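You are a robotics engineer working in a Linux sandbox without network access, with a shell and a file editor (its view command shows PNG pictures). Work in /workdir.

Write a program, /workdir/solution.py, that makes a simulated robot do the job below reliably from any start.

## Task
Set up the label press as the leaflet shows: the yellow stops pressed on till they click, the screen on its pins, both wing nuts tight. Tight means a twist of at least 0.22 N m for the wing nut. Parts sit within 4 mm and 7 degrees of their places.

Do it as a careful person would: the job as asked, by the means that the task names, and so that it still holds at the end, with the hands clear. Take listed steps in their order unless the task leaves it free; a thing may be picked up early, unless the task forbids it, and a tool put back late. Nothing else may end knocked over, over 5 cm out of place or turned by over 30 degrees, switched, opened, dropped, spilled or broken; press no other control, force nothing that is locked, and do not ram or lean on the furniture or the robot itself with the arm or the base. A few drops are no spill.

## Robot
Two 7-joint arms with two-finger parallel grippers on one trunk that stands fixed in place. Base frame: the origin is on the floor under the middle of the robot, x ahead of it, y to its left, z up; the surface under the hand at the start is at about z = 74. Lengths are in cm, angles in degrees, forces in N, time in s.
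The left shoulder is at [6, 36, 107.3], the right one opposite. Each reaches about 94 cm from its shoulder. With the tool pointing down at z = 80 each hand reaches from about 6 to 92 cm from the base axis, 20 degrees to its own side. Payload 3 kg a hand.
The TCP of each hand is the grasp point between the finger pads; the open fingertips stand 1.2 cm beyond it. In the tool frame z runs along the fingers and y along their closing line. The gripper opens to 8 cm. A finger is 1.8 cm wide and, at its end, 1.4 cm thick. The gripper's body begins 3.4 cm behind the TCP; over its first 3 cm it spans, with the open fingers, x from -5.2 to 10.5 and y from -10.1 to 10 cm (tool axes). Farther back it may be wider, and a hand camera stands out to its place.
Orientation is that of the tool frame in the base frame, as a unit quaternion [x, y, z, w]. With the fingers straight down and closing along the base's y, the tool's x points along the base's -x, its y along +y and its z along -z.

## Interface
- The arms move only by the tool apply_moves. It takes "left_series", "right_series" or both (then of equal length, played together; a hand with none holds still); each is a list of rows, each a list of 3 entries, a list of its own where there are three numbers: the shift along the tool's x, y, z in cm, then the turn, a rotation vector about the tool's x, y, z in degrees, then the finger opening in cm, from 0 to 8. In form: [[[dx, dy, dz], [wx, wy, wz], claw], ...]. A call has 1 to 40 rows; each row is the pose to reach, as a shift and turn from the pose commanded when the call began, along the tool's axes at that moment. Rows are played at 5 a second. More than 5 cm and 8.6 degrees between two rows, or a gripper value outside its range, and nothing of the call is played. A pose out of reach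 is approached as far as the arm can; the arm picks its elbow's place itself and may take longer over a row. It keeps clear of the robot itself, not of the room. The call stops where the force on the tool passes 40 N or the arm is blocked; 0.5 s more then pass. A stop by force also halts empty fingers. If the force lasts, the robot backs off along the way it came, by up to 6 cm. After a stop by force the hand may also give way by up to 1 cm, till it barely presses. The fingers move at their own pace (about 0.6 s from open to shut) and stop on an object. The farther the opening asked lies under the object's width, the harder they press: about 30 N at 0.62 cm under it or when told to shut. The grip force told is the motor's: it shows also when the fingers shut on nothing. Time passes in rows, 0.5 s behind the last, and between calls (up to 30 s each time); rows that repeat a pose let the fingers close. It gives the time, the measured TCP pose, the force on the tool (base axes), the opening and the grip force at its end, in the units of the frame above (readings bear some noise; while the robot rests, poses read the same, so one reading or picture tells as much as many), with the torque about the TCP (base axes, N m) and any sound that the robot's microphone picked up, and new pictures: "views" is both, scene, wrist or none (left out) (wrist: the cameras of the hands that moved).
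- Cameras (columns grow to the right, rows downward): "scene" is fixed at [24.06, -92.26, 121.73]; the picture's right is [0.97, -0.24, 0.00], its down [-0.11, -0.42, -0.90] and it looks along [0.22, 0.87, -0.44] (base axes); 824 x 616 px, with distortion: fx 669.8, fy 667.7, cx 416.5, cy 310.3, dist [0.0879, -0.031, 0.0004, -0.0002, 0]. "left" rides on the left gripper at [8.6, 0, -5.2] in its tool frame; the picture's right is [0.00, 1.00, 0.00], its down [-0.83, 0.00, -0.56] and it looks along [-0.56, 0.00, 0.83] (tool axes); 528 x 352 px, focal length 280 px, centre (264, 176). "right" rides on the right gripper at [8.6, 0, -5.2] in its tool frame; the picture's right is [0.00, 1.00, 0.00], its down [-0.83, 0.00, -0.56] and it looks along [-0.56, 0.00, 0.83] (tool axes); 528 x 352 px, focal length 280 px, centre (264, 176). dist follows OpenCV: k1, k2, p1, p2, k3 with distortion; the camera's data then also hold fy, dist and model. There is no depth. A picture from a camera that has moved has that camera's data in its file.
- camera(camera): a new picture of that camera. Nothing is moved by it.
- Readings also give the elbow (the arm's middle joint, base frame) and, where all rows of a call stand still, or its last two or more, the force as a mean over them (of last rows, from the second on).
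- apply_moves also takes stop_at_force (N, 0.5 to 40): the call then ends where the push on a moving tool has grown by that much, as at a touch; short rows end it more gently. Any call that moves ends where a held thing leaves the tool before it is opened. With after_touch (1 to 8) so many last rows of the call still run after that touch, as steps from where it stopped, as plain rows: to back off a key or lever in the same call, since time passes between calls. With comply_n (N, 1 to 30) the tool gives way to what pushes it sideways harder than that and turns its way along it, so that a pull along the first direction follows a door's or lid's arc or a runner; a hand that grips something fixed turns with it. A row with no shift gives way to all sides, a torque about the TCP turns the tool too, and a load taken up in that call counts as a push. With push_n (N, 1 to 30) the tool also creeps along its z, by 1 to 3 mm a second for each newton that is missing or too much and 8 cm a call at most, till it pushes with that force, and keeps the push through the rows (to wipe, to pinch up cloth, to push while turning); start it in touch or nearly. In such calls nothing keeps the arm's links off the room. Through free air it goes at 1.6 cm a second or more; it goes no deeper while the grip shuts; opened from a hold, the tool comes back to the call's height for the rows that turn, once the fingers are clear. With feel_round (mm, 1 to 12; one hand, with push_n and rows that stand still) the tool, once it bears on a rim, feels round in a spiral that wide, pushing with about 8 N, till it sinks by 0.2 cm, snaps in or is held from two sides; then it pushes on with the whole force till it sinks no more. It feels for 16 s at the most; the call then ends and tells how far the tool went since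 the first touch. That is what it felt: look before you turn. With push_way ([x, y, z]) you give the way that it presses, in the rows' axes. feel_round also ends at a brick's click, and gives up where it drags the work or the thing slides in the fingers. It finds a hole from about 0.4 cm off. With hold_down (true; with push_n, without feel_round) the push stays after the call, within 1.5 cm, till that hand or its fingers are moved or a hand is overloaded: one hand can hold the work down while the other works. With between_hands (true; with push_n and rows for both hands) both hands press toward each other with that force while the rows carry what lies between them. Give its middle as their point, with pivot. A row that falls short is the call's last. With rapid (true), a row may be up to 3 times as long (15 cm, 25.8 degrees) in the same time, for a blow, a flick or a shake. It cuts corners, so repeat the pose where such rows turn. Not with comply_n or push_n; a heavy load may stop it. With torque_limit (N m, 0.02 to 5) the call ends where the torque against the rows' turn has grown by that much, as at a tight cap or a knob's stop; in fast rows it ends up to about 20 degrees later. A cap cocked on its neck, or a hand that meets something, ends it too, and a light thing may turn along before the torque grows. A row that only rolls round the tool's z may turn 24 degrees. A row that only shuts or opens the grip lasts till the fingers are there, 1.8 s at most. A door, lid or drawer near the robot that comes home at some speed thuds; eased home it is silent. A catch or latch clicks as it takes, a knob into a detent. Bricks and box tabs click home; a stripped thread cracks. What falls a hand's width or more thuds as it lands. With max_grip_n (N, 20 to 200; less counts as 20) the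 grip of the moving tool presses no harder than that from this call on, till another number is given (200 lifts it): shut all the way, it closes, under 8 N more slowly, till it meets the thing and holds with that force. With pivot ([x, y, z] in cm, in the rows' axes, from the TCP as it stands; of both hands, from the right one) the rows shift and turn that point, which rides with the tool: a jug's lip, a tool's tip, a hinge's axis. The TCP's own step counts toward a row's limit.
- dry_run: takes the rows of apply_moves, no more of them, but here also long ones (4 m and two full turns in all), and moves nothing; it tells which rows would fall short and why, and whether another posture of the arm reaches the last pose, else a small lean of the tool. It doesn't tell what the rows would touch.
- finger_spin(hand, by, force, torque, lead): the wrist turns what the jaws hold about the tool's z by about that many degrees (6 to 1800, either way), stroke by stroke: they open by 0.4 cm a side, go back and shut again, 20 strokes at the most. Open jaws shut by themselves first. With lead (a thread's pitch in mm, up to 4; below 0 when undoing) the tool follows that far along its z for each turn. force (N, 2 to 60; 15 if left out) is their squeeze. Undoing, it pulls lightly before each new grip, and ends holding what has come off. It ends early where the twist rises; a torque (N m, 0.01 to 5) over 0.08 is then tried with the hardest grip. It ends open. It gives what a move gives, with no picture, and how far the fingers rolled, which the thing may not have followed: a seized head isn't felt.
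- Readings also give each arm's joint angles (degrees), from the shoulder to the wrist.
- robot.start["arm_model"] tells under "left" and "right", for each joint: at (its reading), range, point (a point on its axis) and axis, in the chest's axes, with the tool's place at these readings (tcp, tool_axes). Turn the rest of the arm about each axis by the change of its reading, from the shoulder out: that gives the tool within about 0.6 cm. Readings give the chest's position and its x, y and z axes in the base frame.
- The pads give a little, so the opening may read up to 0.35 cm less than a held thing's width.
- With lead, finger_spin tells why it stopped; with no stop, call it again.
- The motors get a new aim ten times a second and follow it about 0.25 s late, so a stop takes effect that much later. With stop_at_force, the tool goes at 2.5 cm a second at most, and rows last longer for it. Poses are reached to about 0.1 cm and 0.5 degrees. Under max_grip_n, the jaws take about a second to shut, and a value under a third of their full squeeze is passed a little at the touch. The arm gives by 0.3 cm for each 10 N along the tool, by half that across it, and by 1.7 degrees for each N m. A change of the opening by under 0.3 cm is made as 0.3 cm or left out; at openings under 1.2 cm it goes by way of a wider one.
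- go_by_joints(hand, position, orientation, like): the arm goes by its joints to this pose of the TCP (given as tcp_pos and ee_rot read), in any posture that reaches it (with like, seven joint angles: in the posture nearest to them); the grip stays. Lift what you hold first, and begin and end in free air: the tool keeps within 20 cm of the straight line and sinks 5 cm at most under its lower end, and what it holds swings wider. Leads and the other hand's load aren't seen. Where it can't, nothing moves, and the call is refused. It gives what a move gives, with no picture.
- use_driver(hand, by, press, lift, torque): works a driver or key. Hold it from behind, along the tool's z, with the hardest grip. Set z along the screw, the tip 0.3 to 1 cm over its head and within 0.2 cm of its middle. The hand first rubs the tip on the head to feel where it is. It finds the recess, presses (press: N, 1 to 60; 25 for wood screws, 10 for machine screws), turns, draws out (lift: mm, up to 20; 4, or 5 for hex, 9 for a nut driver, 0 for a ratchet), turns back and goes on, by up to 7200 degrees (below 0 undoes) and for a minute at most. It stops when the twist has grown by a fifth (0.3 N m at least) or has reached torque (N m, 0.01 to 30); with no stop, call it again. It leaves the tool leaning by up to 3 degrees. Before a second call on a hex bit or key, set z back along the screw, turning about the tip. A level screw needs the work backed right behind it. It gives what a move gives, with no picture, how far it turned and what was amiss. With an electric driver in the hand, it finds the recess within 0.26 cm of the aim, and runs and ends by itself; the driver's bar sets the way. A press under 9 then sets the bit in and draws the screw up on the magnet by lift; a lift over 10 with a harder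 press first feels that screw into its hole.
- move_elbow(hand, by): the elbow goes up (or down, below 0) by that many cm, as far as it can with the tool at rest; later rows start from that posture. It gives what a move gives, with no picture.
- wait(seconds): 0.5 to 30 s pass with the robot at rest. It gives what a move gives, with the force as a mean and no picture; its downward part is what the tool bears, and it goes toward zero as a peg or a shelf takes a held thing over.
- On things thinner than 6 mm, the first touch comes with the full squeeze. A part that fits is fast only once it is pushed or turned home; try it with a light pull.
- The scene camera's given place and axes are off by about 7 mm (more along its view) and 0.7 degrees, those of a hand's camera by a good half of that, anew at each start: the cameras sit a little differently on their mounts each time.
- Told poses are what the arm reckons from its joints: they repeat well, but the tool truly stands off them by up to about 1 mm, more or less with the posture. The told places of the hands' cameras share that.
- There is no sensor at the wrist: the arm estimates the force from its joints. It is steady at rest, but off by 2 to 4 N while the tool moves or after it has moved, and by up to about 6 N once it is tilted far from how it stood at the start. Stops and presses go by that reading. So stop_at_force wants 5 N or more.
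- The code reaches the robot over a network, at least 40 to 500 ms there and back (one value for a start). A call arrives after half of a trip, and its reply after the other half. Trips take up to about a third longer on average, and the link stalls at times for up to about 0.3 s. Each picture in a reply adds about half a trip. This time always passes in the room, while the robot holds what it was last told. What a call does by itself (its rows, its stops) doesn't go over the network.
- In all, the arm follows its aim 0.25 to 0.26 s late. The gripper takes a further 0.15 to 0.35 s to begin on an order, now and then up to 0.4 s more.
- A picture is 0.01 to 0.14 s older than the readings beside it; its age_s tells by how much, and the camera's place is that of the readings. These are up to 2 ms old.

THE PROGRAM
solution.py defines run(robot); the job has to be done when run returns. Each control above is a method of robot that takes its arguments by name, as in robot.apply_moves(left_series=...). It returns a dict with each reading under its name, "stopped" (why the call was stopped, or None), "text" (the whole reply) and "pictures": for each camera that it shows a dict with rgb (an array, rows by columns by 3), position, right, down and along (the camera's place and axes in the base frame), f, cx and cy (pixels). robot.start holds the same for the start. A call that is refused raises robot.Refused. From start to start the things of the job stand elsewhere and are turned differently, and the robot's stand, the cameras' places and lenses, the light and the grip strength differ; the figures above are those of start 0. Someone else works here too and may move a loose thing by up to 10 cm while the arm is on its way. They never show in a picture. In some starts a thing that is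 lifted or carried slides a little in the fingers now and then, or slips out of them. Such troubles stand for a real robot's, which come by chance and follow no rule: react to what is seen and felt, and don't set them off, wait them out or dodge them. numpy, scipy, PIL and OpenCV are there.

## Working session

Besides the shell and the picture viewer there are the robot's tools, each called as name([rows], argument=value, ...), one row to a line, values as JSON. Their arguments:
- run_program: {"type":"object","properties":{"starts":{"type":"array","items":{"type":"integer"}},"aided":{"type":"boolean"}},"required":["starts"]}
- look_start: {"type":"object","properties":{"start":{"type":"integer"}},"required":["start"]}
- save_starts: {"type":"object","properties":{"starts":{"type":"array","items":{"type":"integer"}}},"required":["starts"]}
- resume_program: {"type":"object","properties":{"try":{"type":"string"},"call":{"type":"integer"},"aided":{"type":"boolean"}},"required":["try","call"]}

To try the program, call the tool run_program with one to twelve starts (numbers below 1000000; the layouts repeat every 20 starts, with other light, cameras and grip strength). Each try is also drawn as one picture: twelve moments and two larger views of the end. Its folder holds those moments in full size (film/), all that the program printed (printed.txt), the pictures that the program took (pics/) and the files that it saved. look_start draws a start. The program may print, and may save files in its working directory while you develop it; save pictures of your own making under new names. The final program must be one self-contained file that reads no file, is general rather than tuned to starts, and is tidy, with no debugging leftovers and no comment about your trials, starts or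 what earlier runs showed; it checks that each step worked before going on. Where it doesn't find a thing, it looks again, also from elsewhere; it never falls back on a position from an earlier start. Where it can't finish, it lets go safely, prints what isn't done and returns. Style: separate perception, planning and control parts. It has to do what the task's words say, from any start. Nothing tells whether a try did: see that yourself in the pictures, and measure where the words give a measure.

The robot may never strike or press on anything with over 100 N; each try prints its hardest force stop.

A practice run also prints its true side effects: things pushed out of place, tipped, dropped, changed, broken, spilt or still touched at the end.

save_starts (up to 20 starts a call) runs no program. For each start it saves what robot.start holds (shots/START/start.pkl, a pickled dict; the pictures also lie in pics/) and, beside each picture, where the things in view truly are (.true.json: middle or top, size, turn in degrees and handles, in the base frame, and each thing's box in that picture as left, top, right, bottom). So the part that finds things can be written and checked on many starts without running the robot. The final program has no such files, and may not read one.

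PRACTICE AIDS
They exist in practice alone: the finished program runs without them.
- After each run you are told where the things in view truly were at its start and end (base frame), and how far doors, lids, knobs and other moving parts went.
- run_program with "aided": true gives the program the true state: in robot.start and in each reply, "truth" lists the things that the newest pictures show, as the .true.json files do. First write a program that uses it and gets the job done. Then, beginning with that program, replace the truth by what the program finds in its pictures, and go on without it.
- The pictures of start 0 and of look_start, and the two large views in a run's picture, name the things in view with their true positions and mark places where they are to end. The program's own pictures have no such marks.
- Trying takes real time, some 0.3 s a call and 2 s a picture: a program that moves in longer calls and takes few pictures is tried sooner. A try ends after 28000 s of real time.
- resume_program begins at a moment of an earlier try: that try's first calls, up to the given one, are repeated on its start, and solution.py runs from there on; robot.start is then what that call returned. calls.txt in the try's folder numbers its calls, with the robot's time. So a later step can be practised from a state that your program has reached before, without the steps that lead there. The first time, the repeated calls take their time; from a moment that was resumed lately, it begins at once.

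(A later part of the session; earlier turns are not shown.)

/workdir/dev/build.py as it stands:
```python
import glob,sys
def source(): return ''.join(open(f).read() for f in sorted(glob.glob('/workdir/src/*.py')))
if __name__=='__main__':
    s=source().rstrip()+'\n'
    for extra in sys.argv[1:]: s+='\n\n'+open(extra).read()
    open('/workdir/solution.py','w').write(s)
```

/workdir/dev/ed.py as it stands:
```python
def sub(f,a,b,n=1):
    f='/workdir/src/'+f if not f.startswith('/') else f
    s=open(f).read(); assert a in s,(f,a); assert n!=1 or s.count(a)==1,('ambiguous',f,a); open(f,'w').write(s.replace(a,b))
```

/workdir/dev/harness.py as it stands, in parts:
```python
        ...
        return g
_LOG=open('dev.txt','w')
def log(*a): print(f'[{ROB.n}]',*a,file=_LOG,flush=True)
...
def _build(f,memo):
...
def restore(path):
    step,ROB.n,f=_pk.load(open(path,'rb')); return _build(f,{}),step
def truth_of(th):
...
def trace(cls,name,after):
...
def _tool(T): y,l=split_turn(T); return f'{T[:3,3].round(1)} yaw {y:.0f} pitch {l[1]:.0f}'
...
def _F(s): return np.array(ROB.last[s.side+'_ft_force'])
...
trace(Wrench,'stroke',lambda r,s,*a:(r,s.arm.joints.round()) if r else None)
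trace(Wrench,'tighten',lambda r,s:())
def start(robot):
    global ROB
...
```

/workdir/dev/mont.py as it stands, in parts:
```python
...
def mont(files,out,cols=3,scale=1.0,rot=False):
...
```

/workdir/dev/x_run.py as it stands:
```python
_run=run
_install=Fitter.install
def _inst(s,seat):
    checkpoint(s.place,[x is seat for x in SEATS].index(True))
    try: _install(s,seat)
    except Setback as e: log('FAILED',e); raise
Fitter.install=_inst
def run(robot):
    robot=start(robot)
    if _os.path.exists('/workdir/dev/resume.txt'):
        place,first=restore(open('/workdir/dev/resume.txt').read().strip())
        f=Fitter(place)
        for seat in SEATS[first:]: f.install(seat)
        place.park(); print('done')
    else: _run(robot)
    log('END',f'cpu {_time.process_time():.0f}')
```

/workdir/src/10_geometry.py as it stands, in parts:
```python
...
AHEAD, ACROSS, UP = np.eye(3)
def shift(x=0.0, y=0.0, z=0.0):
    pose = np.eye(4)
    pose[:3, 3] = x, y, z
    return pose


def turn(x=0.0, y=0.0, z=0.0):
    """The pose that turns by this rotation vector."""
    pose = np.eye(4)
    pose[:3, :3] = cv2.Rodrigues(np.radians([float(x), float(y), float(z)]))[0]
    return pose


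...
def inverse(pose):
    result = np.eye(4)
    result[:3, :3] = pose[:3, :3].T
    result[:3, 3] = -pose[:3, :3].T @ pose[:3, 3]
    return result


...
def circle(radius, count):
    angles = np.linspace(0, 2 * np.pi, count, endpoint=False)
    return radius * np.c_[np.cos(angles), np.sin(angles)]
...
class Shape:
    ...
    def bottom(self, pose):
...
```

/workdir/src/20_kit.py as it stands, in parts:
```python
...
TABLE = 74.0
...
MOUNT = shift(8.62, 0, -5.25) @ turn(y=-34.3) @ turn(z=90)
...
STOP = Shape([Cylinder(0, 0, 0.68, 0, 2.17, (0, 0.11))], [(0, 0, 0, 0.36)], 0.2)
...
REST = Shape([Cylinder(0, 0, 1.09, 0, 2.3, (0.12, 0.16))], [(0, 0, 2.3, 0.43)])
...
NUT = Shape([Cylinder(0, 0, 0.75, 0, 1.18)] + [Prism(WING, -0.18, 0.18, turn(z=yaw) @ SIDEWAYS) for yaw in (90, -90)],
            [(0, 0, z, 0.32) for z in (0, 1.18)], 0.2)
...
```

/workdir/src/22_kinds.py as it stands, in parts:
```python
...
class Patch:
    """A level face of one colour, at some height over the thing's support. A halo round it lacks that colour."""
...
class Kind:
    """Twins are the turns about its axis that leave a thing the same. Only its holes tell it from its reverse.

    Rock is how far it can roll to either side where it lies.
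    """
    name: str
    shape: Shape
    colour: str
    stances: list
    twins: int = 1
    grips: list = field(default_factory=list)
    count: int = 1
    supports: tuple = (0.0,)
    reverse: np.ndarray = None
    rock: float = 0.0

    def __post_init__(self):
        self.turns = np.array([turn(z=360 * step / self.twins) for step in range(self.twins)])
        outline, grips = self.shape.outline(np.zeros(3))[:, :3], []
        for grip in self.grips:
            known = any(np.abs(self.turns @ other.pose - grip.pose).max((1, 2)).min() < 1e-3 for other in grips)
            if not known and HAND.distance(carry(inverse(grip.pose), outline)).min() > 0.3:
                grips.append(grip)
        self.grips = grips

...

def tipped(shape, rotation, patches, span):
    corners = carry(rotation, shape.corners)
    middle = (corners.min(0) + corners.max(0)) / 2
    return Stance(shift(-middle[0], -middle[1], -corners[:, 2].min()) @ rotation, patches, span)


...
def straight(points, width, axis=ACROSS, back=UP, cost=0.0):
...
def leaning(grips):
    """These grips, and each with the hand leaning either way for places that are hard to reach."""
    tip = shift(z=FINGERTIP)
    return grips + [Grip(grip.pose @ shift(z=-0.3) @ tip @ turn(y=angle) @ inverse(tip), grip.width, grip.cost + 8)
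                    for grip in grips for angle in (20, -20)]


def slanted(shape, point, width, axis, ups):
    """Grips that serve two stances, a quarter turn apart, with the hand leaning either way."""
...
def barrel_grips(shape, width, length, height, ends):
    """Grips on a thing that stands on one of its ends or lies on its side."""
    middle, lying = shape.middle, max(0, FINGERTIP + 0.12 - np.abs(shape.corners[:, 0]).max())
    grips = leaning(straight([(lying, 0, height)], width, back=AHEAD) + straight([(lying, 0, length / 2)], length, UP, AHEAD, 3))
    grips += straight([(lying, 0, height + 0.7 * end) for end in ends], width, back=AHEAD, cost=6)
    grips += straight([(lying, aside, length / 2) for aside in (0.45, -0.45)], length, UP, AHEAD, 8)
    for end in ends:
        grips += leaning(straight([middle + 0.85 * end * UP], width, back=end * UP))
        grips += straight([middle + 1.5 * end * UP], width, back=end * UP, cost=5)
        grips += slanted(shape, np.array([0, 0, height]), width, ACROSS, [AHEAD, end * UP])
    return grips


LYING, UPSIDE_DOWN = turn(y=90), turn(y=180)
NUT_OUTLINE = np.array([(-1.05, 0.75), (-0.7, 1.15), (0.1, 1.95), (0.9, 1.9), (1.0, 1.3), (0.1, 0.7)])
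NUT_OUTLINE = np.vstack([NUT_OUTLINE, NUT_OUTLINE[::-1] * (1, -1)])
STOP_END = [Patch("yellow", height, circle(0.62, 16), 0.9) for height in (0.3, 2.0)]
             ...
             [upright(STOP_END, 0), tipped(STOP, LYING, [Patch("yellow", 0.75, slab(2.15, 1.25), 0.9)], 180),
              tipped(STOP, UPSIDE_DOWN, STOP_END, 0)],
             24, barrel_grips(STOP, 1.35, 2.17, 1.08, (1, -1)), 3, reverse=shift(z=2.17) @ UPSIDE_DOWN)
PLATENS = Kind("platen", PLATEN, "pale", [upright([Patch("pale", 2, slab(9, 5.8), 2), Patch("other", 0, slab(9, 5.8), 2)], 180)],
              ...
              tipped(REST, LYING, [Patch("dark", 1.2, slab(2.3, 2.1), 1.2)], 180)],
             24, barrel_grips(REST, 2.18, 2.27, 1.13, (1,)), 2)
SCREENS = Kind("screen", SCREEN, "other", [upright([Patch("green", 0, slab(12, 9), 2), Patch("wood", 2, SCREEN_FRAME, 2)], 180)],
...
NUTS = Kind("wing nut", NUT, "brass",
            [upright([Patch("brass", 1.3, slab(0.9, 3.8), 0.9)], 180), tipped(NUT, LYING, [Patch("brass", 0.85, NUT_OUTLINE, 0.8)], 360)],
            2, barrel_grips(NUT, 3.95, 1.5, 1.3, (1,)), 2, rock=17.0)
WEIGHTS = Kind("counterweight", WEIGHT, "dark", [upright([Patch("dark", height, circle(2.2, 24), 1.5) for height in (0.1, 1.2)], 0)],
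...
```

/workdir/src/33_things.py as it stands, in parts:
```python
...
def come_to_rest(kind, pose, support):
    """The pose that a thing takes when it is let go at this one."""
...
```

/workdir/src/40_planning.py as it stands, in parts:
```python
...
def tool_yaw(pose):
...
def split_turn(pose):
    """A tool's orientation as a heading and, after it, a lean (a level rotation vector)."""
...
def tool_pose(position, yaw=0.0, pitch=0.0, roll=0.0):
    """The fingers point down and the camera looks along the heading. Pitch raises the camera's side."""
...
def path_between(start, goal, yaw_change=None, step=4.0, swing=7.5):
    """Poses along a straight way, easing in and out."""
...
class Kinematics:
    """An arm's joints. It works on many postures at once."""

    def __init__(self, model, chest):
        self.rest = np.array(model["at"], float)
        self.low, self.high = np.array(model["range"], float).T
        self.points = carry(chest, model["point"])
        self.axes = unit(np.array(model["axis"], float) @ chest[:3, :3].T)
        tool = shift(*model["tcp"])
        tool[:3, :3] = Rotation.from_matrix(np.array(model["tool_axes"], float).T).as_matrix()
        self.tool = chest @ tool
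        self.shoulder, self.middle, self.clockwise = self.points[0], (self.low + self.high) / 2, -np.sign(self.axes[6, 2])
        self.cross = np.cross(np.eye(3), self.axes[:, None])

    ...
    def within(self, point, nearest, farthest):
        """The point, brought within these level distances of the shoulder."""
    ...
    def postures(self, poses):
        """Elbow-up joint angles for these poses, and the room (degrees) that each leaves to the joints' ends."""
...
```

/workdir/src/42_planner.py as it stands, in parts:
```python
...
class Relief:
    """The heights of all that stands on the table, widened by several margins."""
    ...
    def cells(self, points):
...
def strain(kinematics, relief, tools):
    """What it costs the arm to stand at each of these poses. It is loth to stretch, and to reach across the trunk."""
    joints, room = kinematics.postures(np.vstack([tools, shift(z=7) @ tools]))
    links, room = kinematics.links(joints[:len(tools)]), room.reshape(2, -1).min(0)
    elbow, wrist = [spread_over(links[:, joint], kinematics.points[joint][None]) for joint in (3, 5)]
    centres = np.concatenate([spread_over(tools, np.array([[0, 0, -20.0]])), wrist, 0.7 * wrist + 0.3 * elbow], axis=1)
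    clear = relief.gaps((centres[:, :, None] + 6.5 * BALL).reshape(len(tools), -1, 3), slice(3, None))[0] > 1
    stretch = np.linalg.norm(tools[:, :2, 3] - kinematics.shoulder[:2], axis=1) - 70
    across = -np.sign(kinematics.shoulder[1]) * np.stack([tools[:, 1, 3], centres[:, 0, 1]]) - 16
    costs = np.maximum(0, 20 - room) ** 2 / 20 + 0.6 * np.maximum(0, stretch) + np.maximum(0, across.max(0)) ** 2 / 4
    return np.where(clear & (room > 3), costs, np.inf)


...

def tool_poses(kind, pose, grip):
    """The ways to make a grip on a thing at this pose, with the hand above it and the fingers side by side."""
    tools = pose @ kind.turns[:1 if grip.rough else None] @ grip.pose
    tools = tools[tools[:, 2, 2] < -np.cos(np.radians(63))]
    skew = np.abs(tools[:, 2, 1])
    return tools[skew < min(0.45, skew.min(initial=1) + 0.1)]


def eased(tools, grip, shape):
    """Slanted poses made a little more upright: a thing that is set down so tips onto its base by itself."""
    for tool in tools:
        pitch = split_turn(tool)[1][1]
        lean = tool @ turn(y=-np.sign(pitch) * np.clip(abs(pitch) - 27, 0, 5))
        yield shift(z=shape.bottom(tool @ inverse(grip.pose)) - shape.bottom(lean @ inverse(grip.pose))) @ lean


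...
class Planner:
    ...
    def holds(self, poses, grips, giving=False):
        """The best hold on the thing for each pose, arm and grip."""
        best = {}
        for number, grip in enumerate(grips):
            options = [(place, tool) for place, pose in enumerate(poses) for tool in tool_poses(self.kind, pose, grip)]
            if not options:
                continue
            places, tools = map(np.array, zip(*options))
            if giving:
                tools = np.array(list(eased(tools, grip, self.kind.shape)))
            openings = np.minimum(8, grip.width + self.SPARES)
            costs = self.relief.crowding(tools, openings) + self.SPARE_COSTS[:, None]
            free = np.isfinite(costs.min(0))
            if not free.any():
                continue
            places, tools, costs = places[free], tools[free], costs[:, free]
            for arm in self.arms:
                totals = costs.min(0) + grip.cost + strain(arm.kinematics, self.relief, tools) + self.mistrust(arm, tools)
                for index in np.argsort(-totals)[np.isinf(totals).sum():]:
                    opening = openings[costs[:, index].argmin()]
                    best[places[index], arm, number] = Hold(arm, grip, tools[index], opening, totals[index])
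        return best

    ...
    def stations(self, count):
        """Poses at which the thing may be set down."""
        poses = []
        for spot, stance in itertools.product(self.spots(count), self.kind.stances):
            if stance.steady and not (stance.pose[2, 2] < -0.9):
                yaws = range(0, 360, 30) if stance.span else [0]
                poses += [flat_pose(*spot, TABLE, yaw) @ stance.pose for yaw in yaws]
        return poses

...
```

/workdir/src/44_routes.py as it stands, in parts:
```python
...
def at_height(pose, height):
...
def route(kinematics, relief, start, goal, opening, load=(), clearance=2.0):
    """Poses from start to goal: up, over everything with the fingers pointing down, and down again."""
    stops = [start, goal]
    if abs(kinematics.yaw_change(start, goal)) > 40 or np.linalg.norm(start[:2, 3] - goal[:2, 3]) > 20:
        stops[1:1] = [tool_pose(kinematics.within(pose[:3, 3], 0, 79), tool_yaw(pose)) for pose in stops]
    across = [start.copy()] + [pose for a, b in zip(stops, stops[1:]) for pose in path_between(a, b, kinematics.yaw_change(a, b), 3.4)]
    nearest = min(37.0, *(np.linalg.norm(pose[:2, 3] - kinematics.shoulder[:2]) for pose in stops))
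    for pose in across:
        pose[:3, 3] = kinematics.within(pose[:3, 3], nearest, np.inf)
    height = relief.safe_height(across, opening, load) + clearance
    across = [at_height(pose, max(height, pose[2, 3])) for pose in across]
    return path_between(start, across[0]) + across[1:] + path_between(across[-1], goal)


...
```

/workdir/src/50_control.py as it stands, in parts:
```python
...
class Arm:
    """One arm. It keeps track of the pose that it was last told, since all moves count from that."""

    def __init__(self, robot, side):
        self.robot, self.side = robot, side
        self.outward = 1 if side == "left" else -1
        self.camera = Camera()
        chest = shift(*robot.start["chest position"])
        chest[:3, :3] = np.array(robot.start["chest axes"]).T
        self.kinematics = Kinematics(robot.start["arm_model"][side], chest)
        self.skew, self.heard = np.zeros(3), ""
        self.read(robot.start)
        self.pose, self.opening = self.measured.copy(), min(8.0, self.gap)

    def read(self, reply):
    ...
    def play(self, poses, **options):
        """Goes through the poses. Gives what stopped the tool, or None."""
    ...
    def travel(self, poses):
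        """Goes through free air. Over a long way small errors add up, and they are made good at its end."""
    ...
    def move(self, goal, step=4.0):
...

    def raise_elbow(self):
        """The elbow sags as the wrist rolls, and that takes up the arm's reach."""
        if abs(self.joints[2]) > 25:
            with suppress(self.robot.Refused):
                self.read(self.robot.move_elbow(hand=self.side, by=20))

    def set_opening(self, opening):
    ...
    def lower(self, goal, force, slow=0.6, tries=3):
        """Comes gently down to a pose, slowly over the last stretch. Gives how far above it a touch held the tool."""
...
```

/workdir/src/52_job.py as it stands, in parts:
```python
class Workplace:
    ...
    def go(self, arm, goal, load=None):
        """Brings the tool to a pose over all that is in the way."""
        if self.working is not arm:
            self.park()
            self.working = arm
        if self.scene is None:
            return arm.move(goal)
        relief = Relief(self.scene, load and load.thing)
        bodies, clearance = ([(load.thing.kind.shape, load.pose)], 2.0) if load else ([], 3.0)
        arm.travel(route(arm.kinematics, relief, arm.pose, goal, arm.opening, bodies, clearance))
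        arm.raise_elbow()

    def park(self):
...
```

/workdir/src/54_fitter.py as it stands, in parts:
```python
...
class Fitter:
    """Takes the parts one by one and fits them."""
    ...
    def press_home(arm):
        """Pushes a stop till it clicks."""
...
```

View /tmp/a.png

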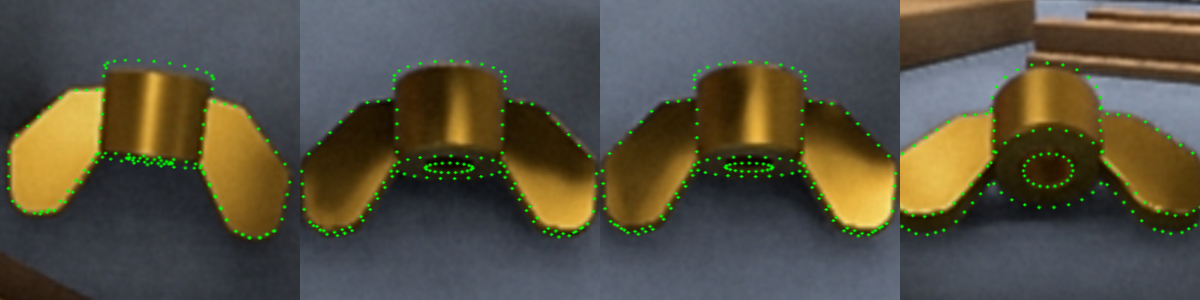

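```bash
cd /workdir; cat > /tmp/e.py <<'EOF'
exec(open('/workdir/dev/ed.py').read())
sub('22_kinds.py','''    Rock is how far it can roll to either side where it lies.
''','''    Rock is how far it can roll to either side where it lies. Let go at a lean within its tipping, it falls onto its base.
''')
sub('22_kinds.py','''    rock: float = 0.0
''','''    rock: float = 0.0
    tipping: float = 5.0
''')
sub('22_kinds.py','def tipped(shape, rotation, patches, span):','def tipped(shape, rotation, patches, span, steady=True):')
sub('22_kinds.py','@ rotation, patches, span)','@ rotation, patches, span, steady)')
sub('22_kinds.py','tipped(STOP, UPSIDE_DOWN, STOP_END, 0)]','tipped(STOP, UPSIDE_DOWN, STOP_END, 0, steady=False)]')
sub('22_kinds.py','''        grips += slanted(shape, np.array([0, 0, height]), width, ACROSS, [AHEAD, end * UP])
    return grips
''','''    return grips
''')
sub('22_kinds.py','''24, barrel_grips(STOP, 1.35, 2.17, 1.08, (1, -1)), 3, reverse''','''24, barrel_grips(STOP, 1.35, 2.17, 1.08, (1, -1)) + slanted(STOP, 1.08 * UP, 1.35, ACROSS, [AHEAD, UP])
             + slanted(STOP, 1.08 * UP, 1.35, ACROSS, [AHEAD, -UP]), 3, reverse''')
sub('22_kinds.py','barrel_grips(REST, 2.18, 2.27, 1.13, (1,)), 2)','barrel_grips(REST, 2.18, 2.27, 1.13, (1,)) + slanted(REST, 1.13 * UP, 2.18, ACROSS, [AHEAD, UP]), 2)')
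sub('22_kinds.py','LYING, UPSIDE_DOWN = turn(y=90), turn(y=180)','LYING, ON_WINGS, UPSIDE_DOWN = turn(y=90), turn(y=122), turn(y=180)')
sub('22_kinds.py','''tipped(NUT, LYING, [Patch("brass", 0.85, NUT_OUTLINE, 0.8)], 360)],
            2, barrel_grips(NUT, 3.95, 1.5, 1.3, (1,)), 2, rock=17.0)''','''tipped(NUT, LYING, [Patch("brass", 0.85, NUT_OUTLINE, 0.8)], 360),
             tipped(NUT, ON_WINGS, [Patch("brass", 0.8, NUT_OUTLINE, 0.8)], 360, steady=False)],
            2, barrel_grips(NUT, 3.95, 1.5, 1.5, (1,)) + straight([1.5 * UP + ON_WINGS[2, :3]], 3.95, back=ON_WINGS[2, :3], cost=4),
            2, rock=17.0, tipping=32.0)''')
sub('42_planner.py','''def tool_poses(kind, pose, grip):
    """The ways to make a grip on a thing at this pose, with the hand above it and the fingers side by side."""
    tools = pose @ kind.turns[:1 if grip.rough else None] @ grip.pose
    tools = tools[tools[:, 2, 2] < -np.cos(np.radians(63))]
    skew = np.abs(tools[:, 2, 1])
    return tools[skew < min(0.45, skew.min(initial=1) + 0.1)]


def eased(tools, grip, shape):
    """Slanted poses made a little more upright: a thing that is set down so tips onto its base by itself."""
    for tool in tools:
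        pitch = split_turn(tool)[1][1]
        lean = tool @ turn(y=-np.sign(pitch) * np.clip(abs(pitch) - 27, 0, 5))
        yield shift(z=shape.bottom(tool @ inverse(grip.pose)) - shape.bottom(lean @ inverse(grip.pose))) @ lean
''','''def tool_poses(kind, pose, grip, giving):
    """The ways to make a grip on a thing at this pose, with the hand above it and the fingers side by side."""
    tools = pose @ kind.turns[:1 if grip.rough else None] @ grip.pose
    tipping = kind.tipping if giving and pose[2, 2] > 0.9 else 0.0
    tools = tools[tools[:, 2, 2] < -np.cos(np.radians(min(63 + tipping, 91)))]
    skew = np.abs(tools[:, 2, 1])
    return [eased(tool, grip, kind.shape, tipping) for tool in tools[skew < min(0.45, skew.min(initial=1) + 0.1)]]


def eased(tool, grip, shape, tipping):
    """A slanted pose made more upright: a thing that is set down so tips onto its base by itself."""
    if not tipping or tool[2, 2] < -0.9:
        return tool
    pitch = split_turn(tool)[1][1]
    lean = tool @ turn(y=np.clip(np.clip(pitch, -27, 47) - pitch, -tipping, tipping))
    return shift(z=shape.bottom(tool @ inverse(grip.pose)) - shape.bottom(lean @ inverse(grip.pose))) @ lean
''')
sub('42_planner.py','for tool in tool_poses(self.kind, pose, grip)]','for tool in tool_poses(self.kind, pose, grip, giving)]')
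sub('42_planner.py','''            if giving:
                tools = np.array(list(eased(tools, grip, self.kind.shape)))
''','')
sub('42_planner.py','if stance.steady and not (stance.pose[2, 2] < -0.9):','if stance.steady:')
sub('42_planner.py','costs = np.maximum(0, 20 - room) ** 2 / 20 +','costs = np.maximum(0, 28 - room) ** 2 / 30 +')
sub('40_planning.py','''        self.cross = np.cross''','''        self.low[4:6], self.high[4] = (-100, -4), 100
        self.cross = np.cross''')
sub('40_planning.py','''    """An arm's joints. It works on many postures at once."""''','''    """An arm's joints, with the wrist's ranges narrowed so that it never flips over. It works on many postures at once."""''')
sub('44_routes.py','nearest = min(37.0,','nearest = min(43.0,')
sub('50_control.py','''    def raise_elbow(self):
        """The elbow sags as the wrist rolls, and that takes up the arm's reach."""
        if abs(self.joints[2]) > 25:
            with suppress(self.robot.Refused):
                self.read(self.robot.move_elbow(hand=self.side, by=20))
''','''    def cramped(self):
        """True if the arm has drifted far from its elbow-up posture, as it does near the ends of its joints."""
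        drift = np.abs(self.joints - self.kinematics.postures([self.measured])[0][0])
        return drift[2] > 36 or drift[4:].max() > 70

    def unwind(self):
        """Rises into free air and goes back to the elbow-up posture."""
        self.play(path_between(self.pose, at_height(self.pose, max(self.pose[2, 3], self.FREE_AIR))))
        for nearest, farthest in ((50, 62), (56, 56), (46, 46)):
            pose = tool_pose(self.kinematics.within(np.r_[self.pose[:2, 3], self.FREE_AIR + 3], nearest, farthest), tool_yaw(self.pose))
            winding = self.kinematics.winding(pose)
            pose = pose @ turn(z=np.clip(winding, -90, 90) - winding)
            with suppress(self.robot.Refused):
                self.read(self.robot.go_by_joints(hand=self.side, position=(pose[:3, 3] - self.skew).tolist(),
                                                  orientation=Rotation.from_matrix(pose[:3, :3]).as_quat().tolist(),
                                                  like=self.kinematics.postures([pose])[0][0].tolist()))
                self.pose = self.measured.copy()
                return
''')
sub('50_control.py','''count from that."""

''','''count from that."""

    FREE_AIR = 98.0

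''')
sub('52_job.py','''        arm.travel(route(arm.kinematics, relief, arm.pose, goal, arm.opening, bodies, clearance))
        arm.raise_elbow()
''','''        for last_try in (False, True):
            if arm.cramped():
                arm.unwind()
            try:
                return arm.travel(route(arm.kinematics, relief, arm.pose, goal, arm.opening, bodies, clearance))
            except Setback:
                if last_try or not arm.cramped():
                    raise
''')
sub('52_job.py','''        if self.scene is None:
            return arm.move(goal)
        relief''','''        if self.scene is None:
            return arm.move(goal)
        relief''')
EOF
python3 /tmp/e.py; cat dev/ed.py; cat dev/offplan.py; ls runs/024_start26/*.pkl runs/024_start22/*.pkl
```

```text
def sub(f,a,b,n=1):
    f='/workdir/src/'+f if not f.startswith('/') else f
    s=open(f).read(); assert a in s,(f,a); assert n!=1 or s.count(a)==1,('ambiguous',f,a); open(f,'w').write(s.replace(a,b))
exec(open('/workdir/dev/load.py').read())
K={k.name:k for k in Scene.ORDER}
class R: pass
def setup(s):
    P,th,cl,edge,bare=pickle.load(open(f'/tmp/scene{s}.pkl','rb')); sc=Scene(P); sc.edge,sc.bare=edge,bare
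    sc.things=[Thing(K[n],T) for n,T in th]; sc.clutter=[(Shape([Prism(c,0,13)]),shift(z=TABLE)) for c in cl]
    r=R(); r.start=pickle.load(open(f'/workdir/shots/{s}/start.pkl','rb'))
    truth=survey(s)[2]
    for t in sc.loose(STOPS):
        tr=min([q for q in truth if 'stop' in q['name']],key=lambda q:np.linalg.norm(t.middle-q['centre']))
        if abs(wrap(heading(t.pose[:,2])-tr['yaw']+90))>90: t.pose=t.pose@STOPS.reverse
    return sc,[Arm(r,'left'),Arm(r,'right')]
if __name__=='__main__':
  for s in map(int,sys.argv[1:]):
    sc,arms=setup(s); o=[]; t0=time.time()
    for seat in SEATS:
        th=sc.loose(seat.kind)[0]; x=seat.kind.name.split()[-1][:3]+':'
        for n in range(6):
            tr=next_transfer(sc,arms,sc.loose(seat.kind),sc.press@seat.pose,[])
            if tr: th=tr.thing; x+='~'*tr.take.grip.rough+(th.kind is not seat.kind)*f'({th.kind.name})'
            if tr is None: x+='NONE'+str(carry(inverse(sc.press),th.middle)[:2].round()); break
            p=split_turn(tr.take.tool)[1][1]
            x+=tr.take.arm.side[0].upper()+(f'/' if p>5 else '\\' if p<-5 else '')+(f'{tr.take.cost:.0f}' if tr.take.cost>7 else '')+(f'>{tr.give.cost:.0f}' if tr.give.cost>7 else '')
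            T=tr.give.tool@inverse(tr.give.grip.pose)
            if tr.final: break
            st=min(seat.kind.stances,key=lambda st:-(st.pose[2,2]*T[2,2]+(1-abs(st.pose[2,2]))*(max(abs(st.pose[2,:2]@T[2,:2]),seat.kind.twins>2)*np.hypot(*T[2,:2]))))
            up=T[2,:3]; ax=np.eye(3)[np.abs(up).argmax()]*np.sign(up[np.abs(up).argmax()])
            if np.abs(up).max()>0.99: w=np.cross(T[:3,:3]@ax,UP); T=twisted(T,np.r_[0,0,0,np.degrees(w)]); T[2,3]+=TABLE-th.kind.shape.bottom(T)
            th.pose=T; sc.things.remove(th); sc.things.insert(0,th)
        th.pose,th.seat=sc.press@seat.pose,seat; o.append(x)
    print(s,*o,f'{time.time()-t0:.0f}s',flush=True)
runs/024_start22/fits.pkl
runs/024_start22/state_106.pkl
runs/024_start22/state_156.pkl
runs/024_start22/state_204.pkl
runs/024_start22/state_222.pkl
runs/024_start22/state_239.pkl
runs/024_start22/state_258.pkl
runs/024_start22/state_276.pkl
runs/024_start22/state_297.pkl
runs/024_start22/state_316.pkl
runs/024_start22/state_335.pkl
runs/024_start22/state_511.pkl
runs/024_start22/state_56.pkl
runs/024_start22/state_811.pkl
runs/024_start22/state_828.pkl
runs/024_start22/state_845.pkl
runs/024_start22/state_872.pkl
runs/024_start26/fits.pkl
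runs/024_start26/state_114.pkl
runs/024_start26/state_179.pkl
runs/024_start26/state_214.pkl
runs/024_start26/state_232.pkl
runs/024_start26/state_251.pkl
runs/024_start26/state_268.pkl
runs/024_start26/state_338.pkl
runs/024_start26/state_357.pkl
runs/024_start26/state_376.pkl
runs/024_start26/state_394.pkl
runs/024_start26/state_480.pkl
runs/024_start26/state_56.pkl
```

```bash
cd /workdir; python3 - <<'EOF'
exec(open('/workdir/dev/ed.py').read())
s=open('/workdir/dev/offplan.py').read()
a=s.index("            st=min(seat.kind.stances"); b=s.index("            th.pose=T; sc.things")
s=s[:a]+"            T=come_to_rest(th.kind,T,TABLE)\n"+s[b:]
open('/workdir/dev/offplan.py','w').write(s)
sub('/workdir/dev/harness.py',"    step,ROB.n,f=_pk.load(open(path,'rb')); return _build(f,{}),step","""    step,ROB.n,f=_pk.load(open(path,'rb')); p=_build(f,{})
    for a in p.arms: a.kinematics.low[4:6],a.kinematics.high[4]=(-100,-4),100
    return p,step""")
sub('/workdir/dev/harness.py',"trace(Wrench,'tighten',lambda r,s:())","trace(Wrench,'tighten',lambda r,s:())\ntrace(Arm,'cramped',lambda r,s:('UNWIND',s.side,_tool(s.pose),s.joints.round(),s.kinematics.postures([s.measured])[0][0].round()) if r else None)")
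EOF
ls /tmp/scene*.pkl | wc -l
(python3 dev/offplan.py $(seq 0 19) > /tmp/offplan.txt 2>&1 &)
cat > dev/x_feel.py <<'EOF'
def _ins(s,home,seat):
    arm=s.load.hold.arm; base=home@inverse(s.load.pose)
    for off in [(0.55,0.3),(0.25,-0.15)]:
        tool=shift(*off)@base; above=shift(z=seat.guided+0.4)@tool
        clear=at_height(arm.pose,above[2,3]); arm.play(path_between(arm.pose,clear,step=.45)+path_between(clear,above)); arm.pose=arm.measured.copy()
        short=arm.lower(tool,8,seat.guided); t0=ROB.last['t']; c=_time.time(); arm.heard=''
        st=arm.play([arm.pose]*3,push_n=25,feel_round=4)
        print(off,'short',round(short,2),'->',arm.measured[:3,3]-base[:3,3],'dt',ROB.last['t']-t0,'real',round(_time.time()-c),st,arm.heard,_F(arm)); print([l for l in ROB.last['text'].split('\n') if not l.startswith(('left','right','chest'))])
        arm.pose=arm.measured.copy()
        if 'snap' in arm.heard: break
    s.press_home(arm); print(arm.heard,arm.measured[:3,3]-base[:3,3]); raise SystemError('stop')
Fitter.insert=_ins
_r2=run
def run(robot):
    try: _r2(robot)
    except SystemError: pass
EOF
echo /workdir/runs/024_start26/state_56.pkl > dev/resume.txt; python3 dev/build.py dev/harness.py dev/x_run.py dev/x_feel.py
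```

```text
20
```

resume_program(try="024_start26", call=56, aided=true)

```text
start 26: the program ran to its end; ended at 242 s after 37 calls; force stops 0; side effects: press stop is still touched; picture: runs/026_start26/film.png
truly, at the start (base frame, cm): white platen middle [79.9, 53.8, 75.0], turned -79.0 degrees; rubber screen rest middle [63.7, -13.1, 75.1], turned 111.0 degrees; rubber screen rest middle [48.4, -34.0, 75.1], turned 174.0 degrees; printing screen middle [63.6, 36.0, 75.0], turned -13.0 degrees; clamp bar middle [72.2, -20.9, 75.5], turned -79.0 degrees; thick washer middle [72.8, -32.1, 75.3], turned -79.0 degrees; counterweight middle [43.0, 17.0, 74.6], turned 141.0 degrees; thick washer middle [73.8, -37.4, 75.3], turned -79.0 degrees; counterweight middle [49.1, 30.4, 74.6], turned -104.0 degrees; squeegee middle [58.6, -44.2, 77.0], turned 36.0 degrees; ink pot middle [44.7, 43.4, 76.8], turned 168.0 degrees; yellow lay stop middle [52.6, -18.6, 74.7], turned 14.0 degrees; yellow lay stop middle [47.2, -15.1, 74.7], turned 16.0 degrees; yellow lay stop middle [55.1, -13.6, 74.7], turned 45.0 degrees; wing nut middle [62.9, -19.6, 74.7], turned 97.0 degrees; wing nut middle [48.1, -38.0, 74.7], turned 1.0 degrees
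truly, at the end (base frame, cm): white platen middle [79.9, 53.8, 75.0], turned -79.0 degrees; rubber screen rest middle [63.7, -13.1, 75.1], turned 111.0 degrees; rubber screen rest middle [48.4, -34.0, 75.1], turned 174.0 degrees; printing screen middle [63.6, 36.0, 75.0], turned -13.0 degrees; clamp bar middle [72.2, -20.9, 75.5], turned -79.0 degrees; thick washer middle [72.8, -32.1, 75.3], turned -79.0 degrees; counterweight middle [43.0, 17.0, 74.6], turned 141.0 degrees; thick washer middle [73.8, -37.4, 75.3], turned -79.0 degrees; counterweight middle [49.1, 30.4, 74.6], turned -104.0 degrees; squeegee middle [58.6, -44.2, 77.0], turned 36.0 degrees; ink pot middle [44.7, 43.4, 76.8], turned 168.0 degrees; yellow lay stop middle [60.0, 10.7, 76.6], turned 175.0 degrees; yellow lay stop middle [47.2, -15.1, 74.7], turned 16.0 degrees; yellow lay stop middle [55.1, -13.6, 74.7], turned 45.0 degrees; wing nut middle [62.9, -19.6, 74.7], turned 97.0 degrees; wing nut middle [48.1, -38.0, 74.7], turned 1.0 degrees
(0.55, 0.3) short 1.08 -> [0.87 0.62 0.36] dt 6.0 real 11 stopped in row 3 (right hand): it sank and bears again, or is held from two sides; the commanded pose is now the measured one  [0.4 0.1 0.6]
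['t: 229.7', 'the right tool went since the first touch: [0.2, 0.24, -0.72]', 'stopped in row 3 (right hand): it sank and bears again, or is held from two sides; the commanded pose is now the measured one']
(0.25, -0.15) short 1.06 -> [ 0.05 -0.02 -0.04] dt 5.599999999999994 real 12 stopped in row 3 (right hand): it sank and bears again, or is held from two sides; the commanded pose is now the measured one snap [0.2 0.9 1.2]
['t: 242.1', 'the right tool went since the first touch: [-0.32, 0.1, -1.1]', 'heard: snap', 'stopped in row 3 (right hand): it sank and bears again, or is held from two sides; the commanded pose is now the measured one']
snap [ 0.05 -0.02 -0.04]
```

```bash
cd /workdir; ls runs/024_start24/pics | grep png | awk -F_ '$1>=120 && $1<=140' | tr '\n' ' '; ls runs/024_start24/pics | head -8; cat /tmp/offplan.txt; cat dev/mont.py
```

```text
123_right.png 131_right.png 133_right.png 137_right.png 140_right.png 000_left.json
000_left.png
000_right.json
000_right.png
000_scene.json
000_scene.png
007_left.json
007_left.png
0 sto:L21L\L sto:L22L\L sto:NONE[17. -1.] pla:L res:L res:L18 scr:R bar:R10>10 was:R was:R nut:R/23>8RR nut:~R8>7R\10>9R cou:R11 cou:R14 pot:R squ:R 43s
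1 sto:R15L/R sto:R/R\R sto:R/12>8R/R9 pla:L res:L res:R scr:L bar:R was:R was:R nut:R/8>9R nut:R13R cou:L cou:R pot:L squ:R 46s
2 sto:R8R/R sto:RR/>7R16 sto:R/12>8R/L pla:L res:L res:R scr:L bar:R was:R was:R nut:R12R nut:R18L9>7R cou:R cou:R pot:L squ:R 63s
3 sto:R\R sto:R/8R sto:R\R8 pla:L/17>8L res:L>8 res:L25 scr:R12 bar:R was:R was:R nut:L/16>8L nut:R14RR cou:L cou:L11 pot:L squ:R 31s
4 sto:R\R19 sto:RR/R sto:~R/26>12RR\R>8 pla:L res:R/R13 res:R>12 scr:L bar:R was:R was:R nut:L13L nut:~R\14>8RR cou:L7 cou:R pot:L/17>9R squ:R\R/>80 61s
5 sto:L12L/L sto:R/12>8R\R14 sto:R16R\R pla:L res:L>8 res:R scr:L11 bar:R was:R was:R nut:RRL13 nut:~L/10>7LL9 cou:L7 cou:R pot:L/12>33 squ:R 43s
6 sto:RR\R7 sto:R/7R sto:R\L pla:L res:R11 res:R scr:L bar:R was:R was:R nut:RL nut:R/RL cou:L8 cou:R pot:L squ:R 34s
7 sto:R\R/7R sto:RR/R sto:R/23R pla:L res:R8 res:R scr:L bar:R was:R was:R nut:R10L11 nut:R/9RR cou:L10 cou:L15 pot:L/16>33 squ:R 32s
8 sto:L21R\R sto:R\15L sto:R\20R pla:L res:R res:R scr:L bar:R was:R was:R nut:~RRRR nut:~L>8R7R cou:L cou:L pot:L squ:R14 22s
9 sto:RR/R sto:R\R sto:RR/R pla:L res:R res:R20 scr:L bar:R was:R was:R nut:R/8>9R nut:~L7LR cou:R cou:R pot:L squ:R7 22s
import sys,cv2,numpy as np
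def mont(files,out,cols=3,scale=1.0,rot=False):
    ims=[cv2.imread(f) if isinstance(f,str) else f for f in files]
    if rot: ims=[i[::-1,::-1] for i in ims]
    ims=[cv2.resize(i,None,fx=scale,fy=scale,interpolation=cv2.INTER_CUBIC if scale>1 else cv2.INTER_AREA) for i in ims]
    h=max(i.shape[0] for i in ims); w=max(i.shape[1] for i in ims)
    rows=(len(ims)+cols-1)//cols
    M=np.zeros((rows*h,cols*w,3),np.uint8)
    for k,i in enumerate(ims):
        M[k//cols*h:k//cols*h+i.shape[0],k%cols*w:k%cols*w+i.shape[1]]=i
        if isinstance(files[k],str): cv2.putText(M,files[k].split('/')[-1][:-4],(k%cols*w+3,k//cols*h+14),0,0.45,(0,255,255),1)
    cv2.imwrite(out,M)
if __name__=='__main__':
    mont(sys.argv[5:],sys.argv[1],int(sys.argv[2]),float(sys.argv[3]),sys.argv[4]=='1')
```

```bash
cd /workdir; python3 dev/mont.py /tmp/a.png 3 1 1 runs/024_start24/pics/{131,133,137}_right.png
```

```text
(no output)
```

View /tmp/a.png

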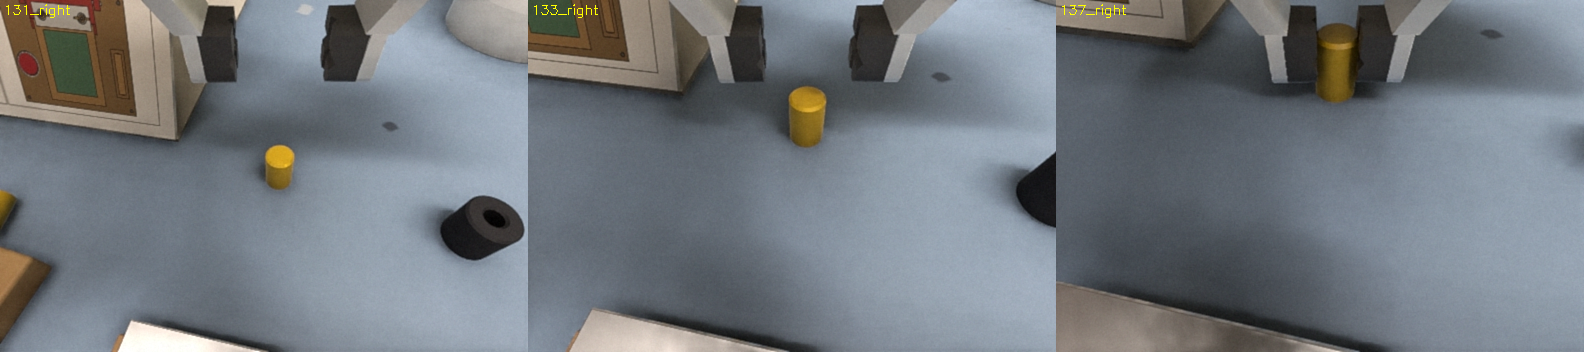

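```bash
cd /workdir; cat >> dev/load.py <<'EOF'
def pics_near(run,xy,r=3):
    out=[]
    for f in sorted(glob.glob(f'/workdir/runs/{run}/pics/*.json')):
        if 'scene' in f or 'true' in f: continue
        d=json.load(open(f)); T=shift(*d['position']); T[:3,:3]=np.c_[d['right'],d['down'],d['along']]; T=T@inverse(MOUNT)
        if np.linalg.norm(T[:2,3]-xy)<r: out.append(f[:-5]+'.png')
    return out
EOF
python3 - <<'EOF'
exec(open('/workdir/dev/load.py').read())
p=pics_near('024_start24',(70.8,-44.2))+pics_near('024_start24',(58.8,-19.3),1.5)[:5]; print(p); mont(p,'/tmp/a.png',3,1,True)
EOF
```

```text
['/workdir/runs/024_start24/pics/160_right.png', '/workdir/runs/024_start24/pics/153_right.png', '/workdir/runs/024_start24/pics/155_right.png', '/workdir/runs/024_start24/pics/158_right.png', '/workdir/runs/024_start24/pics/166_right.png', '/workdir/runs/024_start24/pics/173_right.png']
```

View /tmp/a.png

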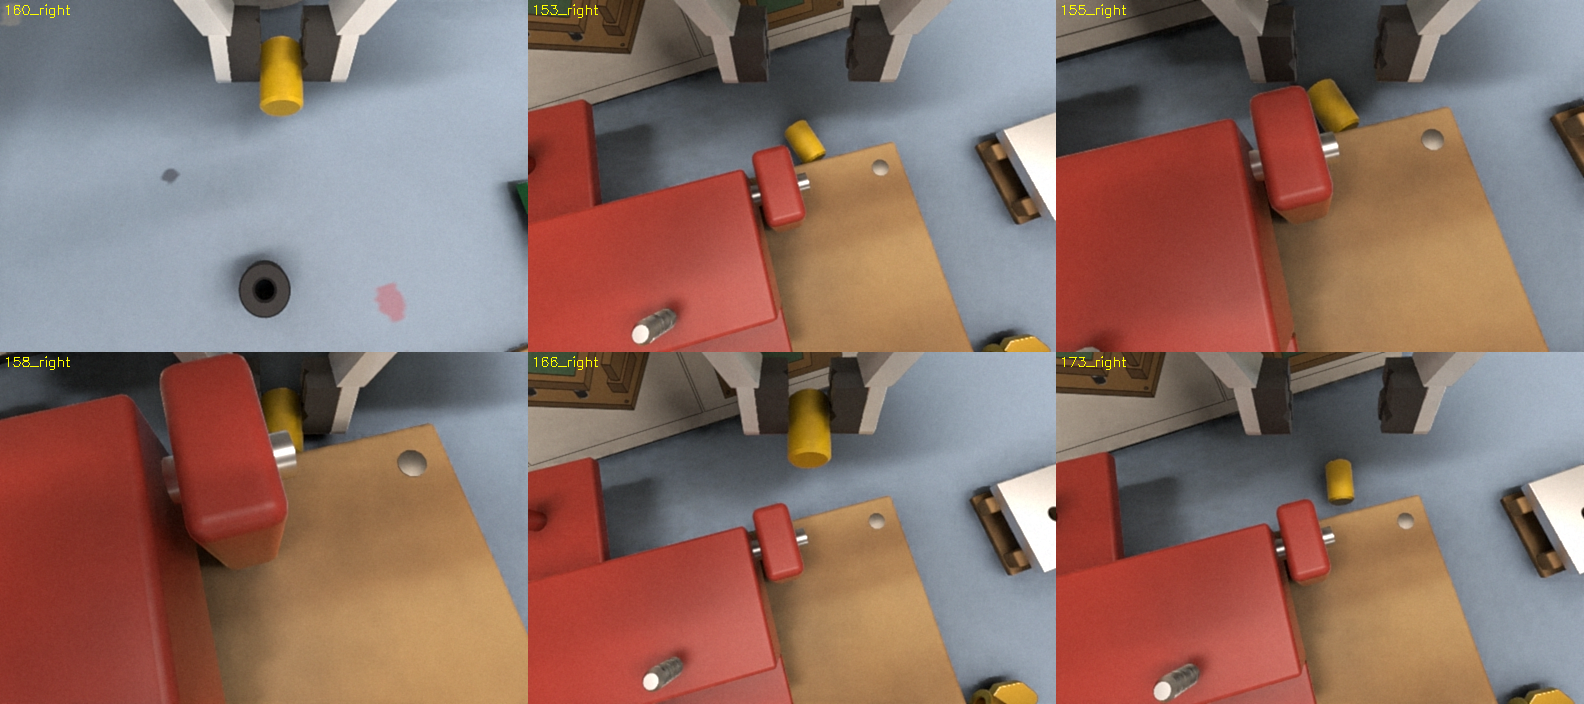

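```bash
cd /workdir; cat > dev/st.py <<'EOF'
exec(open('/workdir/dev/load.py').read())
exec(open('/workdir/dev/harness.py').read().replace("open('dev.txt','w')","open('/dev/null','w')"))
class _R: pass
ROB=_R()
def topview(place,out='/tmp/a.png',marks=()):
    sc=place.scene; r=Relief(sc); im=cv2.applyColorMap(np.uint8(np.clip((r.levels[0]-TABLE)*18,0,255)),cv2.COLORMAP_TURBO)
    for p in sc.bare: cv2.circle(im,tuple(map(int,r.cells(p)[::-1])),1,(255,255,255),-1)
    cv2.polylines(im,[np.int32(r.cells(sc.edge)[:,::-1])],True,(0,255,0))
    for p in marks: cv2.circle(im,tuple(map(int,r.cells(np.array(p))[::-1])),6,(255,0,255),2)
    cv2.imwrite(out,im[::-1,::-1]); return im[::-1,::-1].copy()
EOF
python3 - <<'EOF'
exec(open('/workdir/dev/st.py').read())
p,_=restore('/workdir/runs/024_start24/state_123.pkl'); a=topview(p,marks=[(70.8,-44.2)])
print([(s.corners.min(0),s.corners.max(0)) for s,_ in p.scene.clutter])
b=cv2.imread('/workdir/runs/024_start24/pics/000_scene.png'); mont([a,b],'/tmp/a.png',2)
EOF
```

```text
[(array([79.52, 36.51,  0.  ]), array([90.02, 45.01, 13.  ])), (array([ 78.52, -62.99,   0.  ]), array([ 84.02, -55.99,  13.  ]))]
```

View /tmp/a.png

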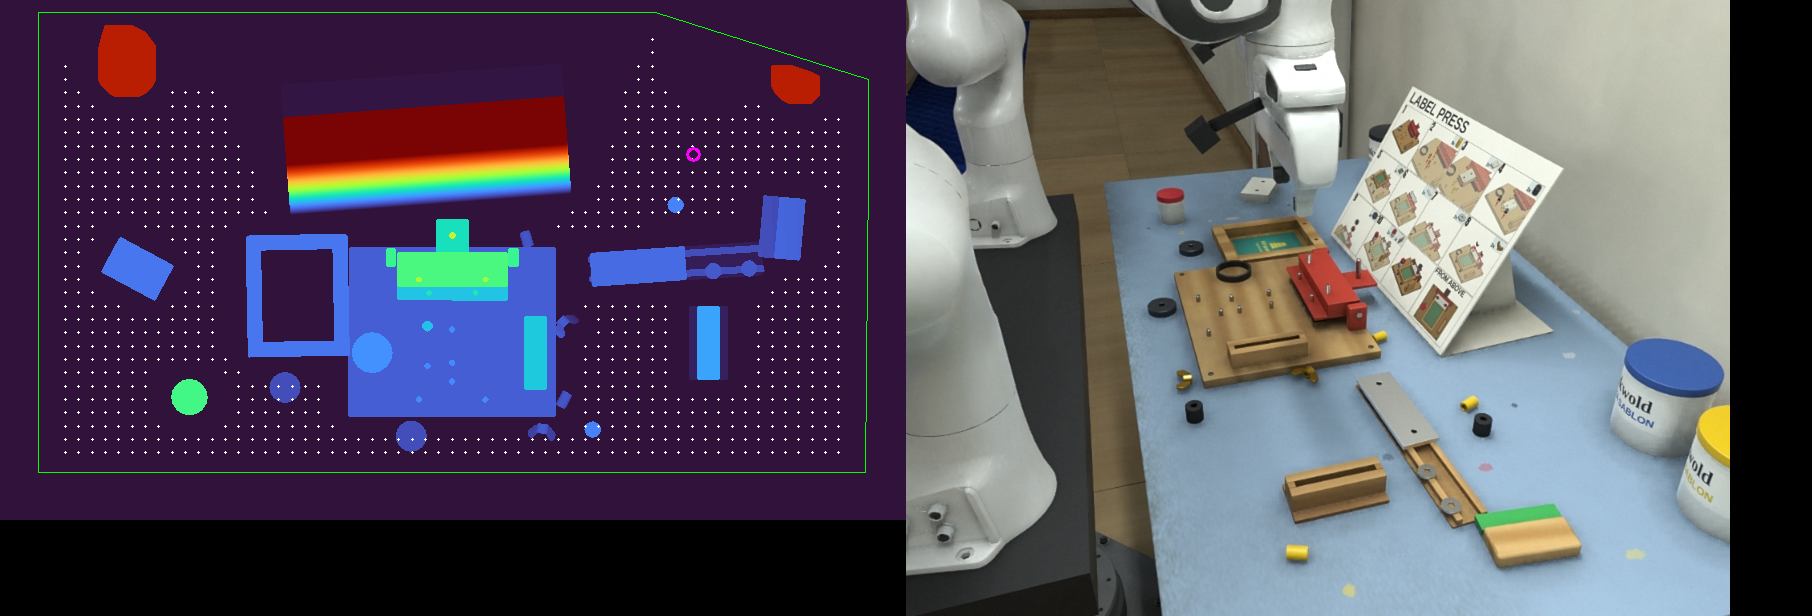

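```bash
cd /workdir; cat /tmp/offplan.txt | tail -10; python3 - <<'EOF'
exec(open('/workdir/dev/load.py').read())
ims=[]
for s in range(20):
    im=cv2.imread(f'/workdir/shots/{s}/pics/000_scene.png') if glob.glob(f'/workdir/shots/{s}/pics/000_scene.png') else None
    ims.append(im[60:600,150:])
mont(ims,'/tmp/a.png',5,0.55)
EOF
```

```text
1 sto:R15L/R sto:R/R\R sto:R/12>8R/R9 pla:L res:L res:R scr:L bar:R was:R was:R nut:R/8>9R nut:R13R cou:L cou:R pot:L squ:R 46s
2 sto:R8R/R sto:RR/>7R16 sto:R/12>8R/L pla:L res:L res:R scr:L bar:R was:R was:R nut:R12R nut:R18L9>7R cou:R cou:R pot:L squ:R 63s
3 sto:R\R sto:R/8R sto:R\R8 pla:L/17>8L res:L>8 res:L25 scr:R12 bar:R was:R was:R nut:L/16>8L nut:R14RR cou:L cou:L11 pot:L squ:R 31s
4 sto:R\R19 sto:RR/R sto:~R/26>12RR\R>8 pla:L res:R/R13 res:R>12 scr:L bar:R was:R was:R nut:L13L nut:~R\14>8RR cou:L7 cou:R pot:L/17>9R squ:R\R/>80 61s
5 sto:L12L/L sto:R/12>8R\R14 sto:R16R\R pla:L res:L>8 res:R scr:L11 bar:R was:R was:R nut:RRL13 nut:~L/10>7LL9 cou:L7 cou:R pot:L/12>33 squ:R 43s
6 sto:RR\R7 sto:R/7R sto:R\L pla:L res:R11 res:R scr:L bar:R was:R was:R nut:RL nut:R/RL cou:L8 cou:R pot:L squ:R 34s
7 sto:R\R/7R sto:RR/R sto:R/23R pla:L res:R8 res:R scr:L bar:R was:R was:R nut:R10L11 nut:R/9RR cou:L10 cou:L15 pot:L/16>33 squ:R 32s
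8 sto:L21R\R sto:R\15L sto:R\20R pla:L res:R res:R scr:L bar:R was:R was:R nut:~RRRR nut:~L>8R7R cou:L cou:L pot:L squ:R14 22s
9 sto:RR/R sto:R\R sto:RR/R pla:L res:R res:R20 scr:L bar:R was:R was:R nut:R/8>9R nut:~L7LR cou:R cou:R pot:L squ:R7 22s
10 sto:R/14>8R\R9 sto:R/20>11R/R10 sto:~RRR/R pla:L res:R8 res:L18 scr:L bar:R was:R was:R nut:L17LR nut:R14R10 cou:L cou:R pot:L19 squ:R 54s
```

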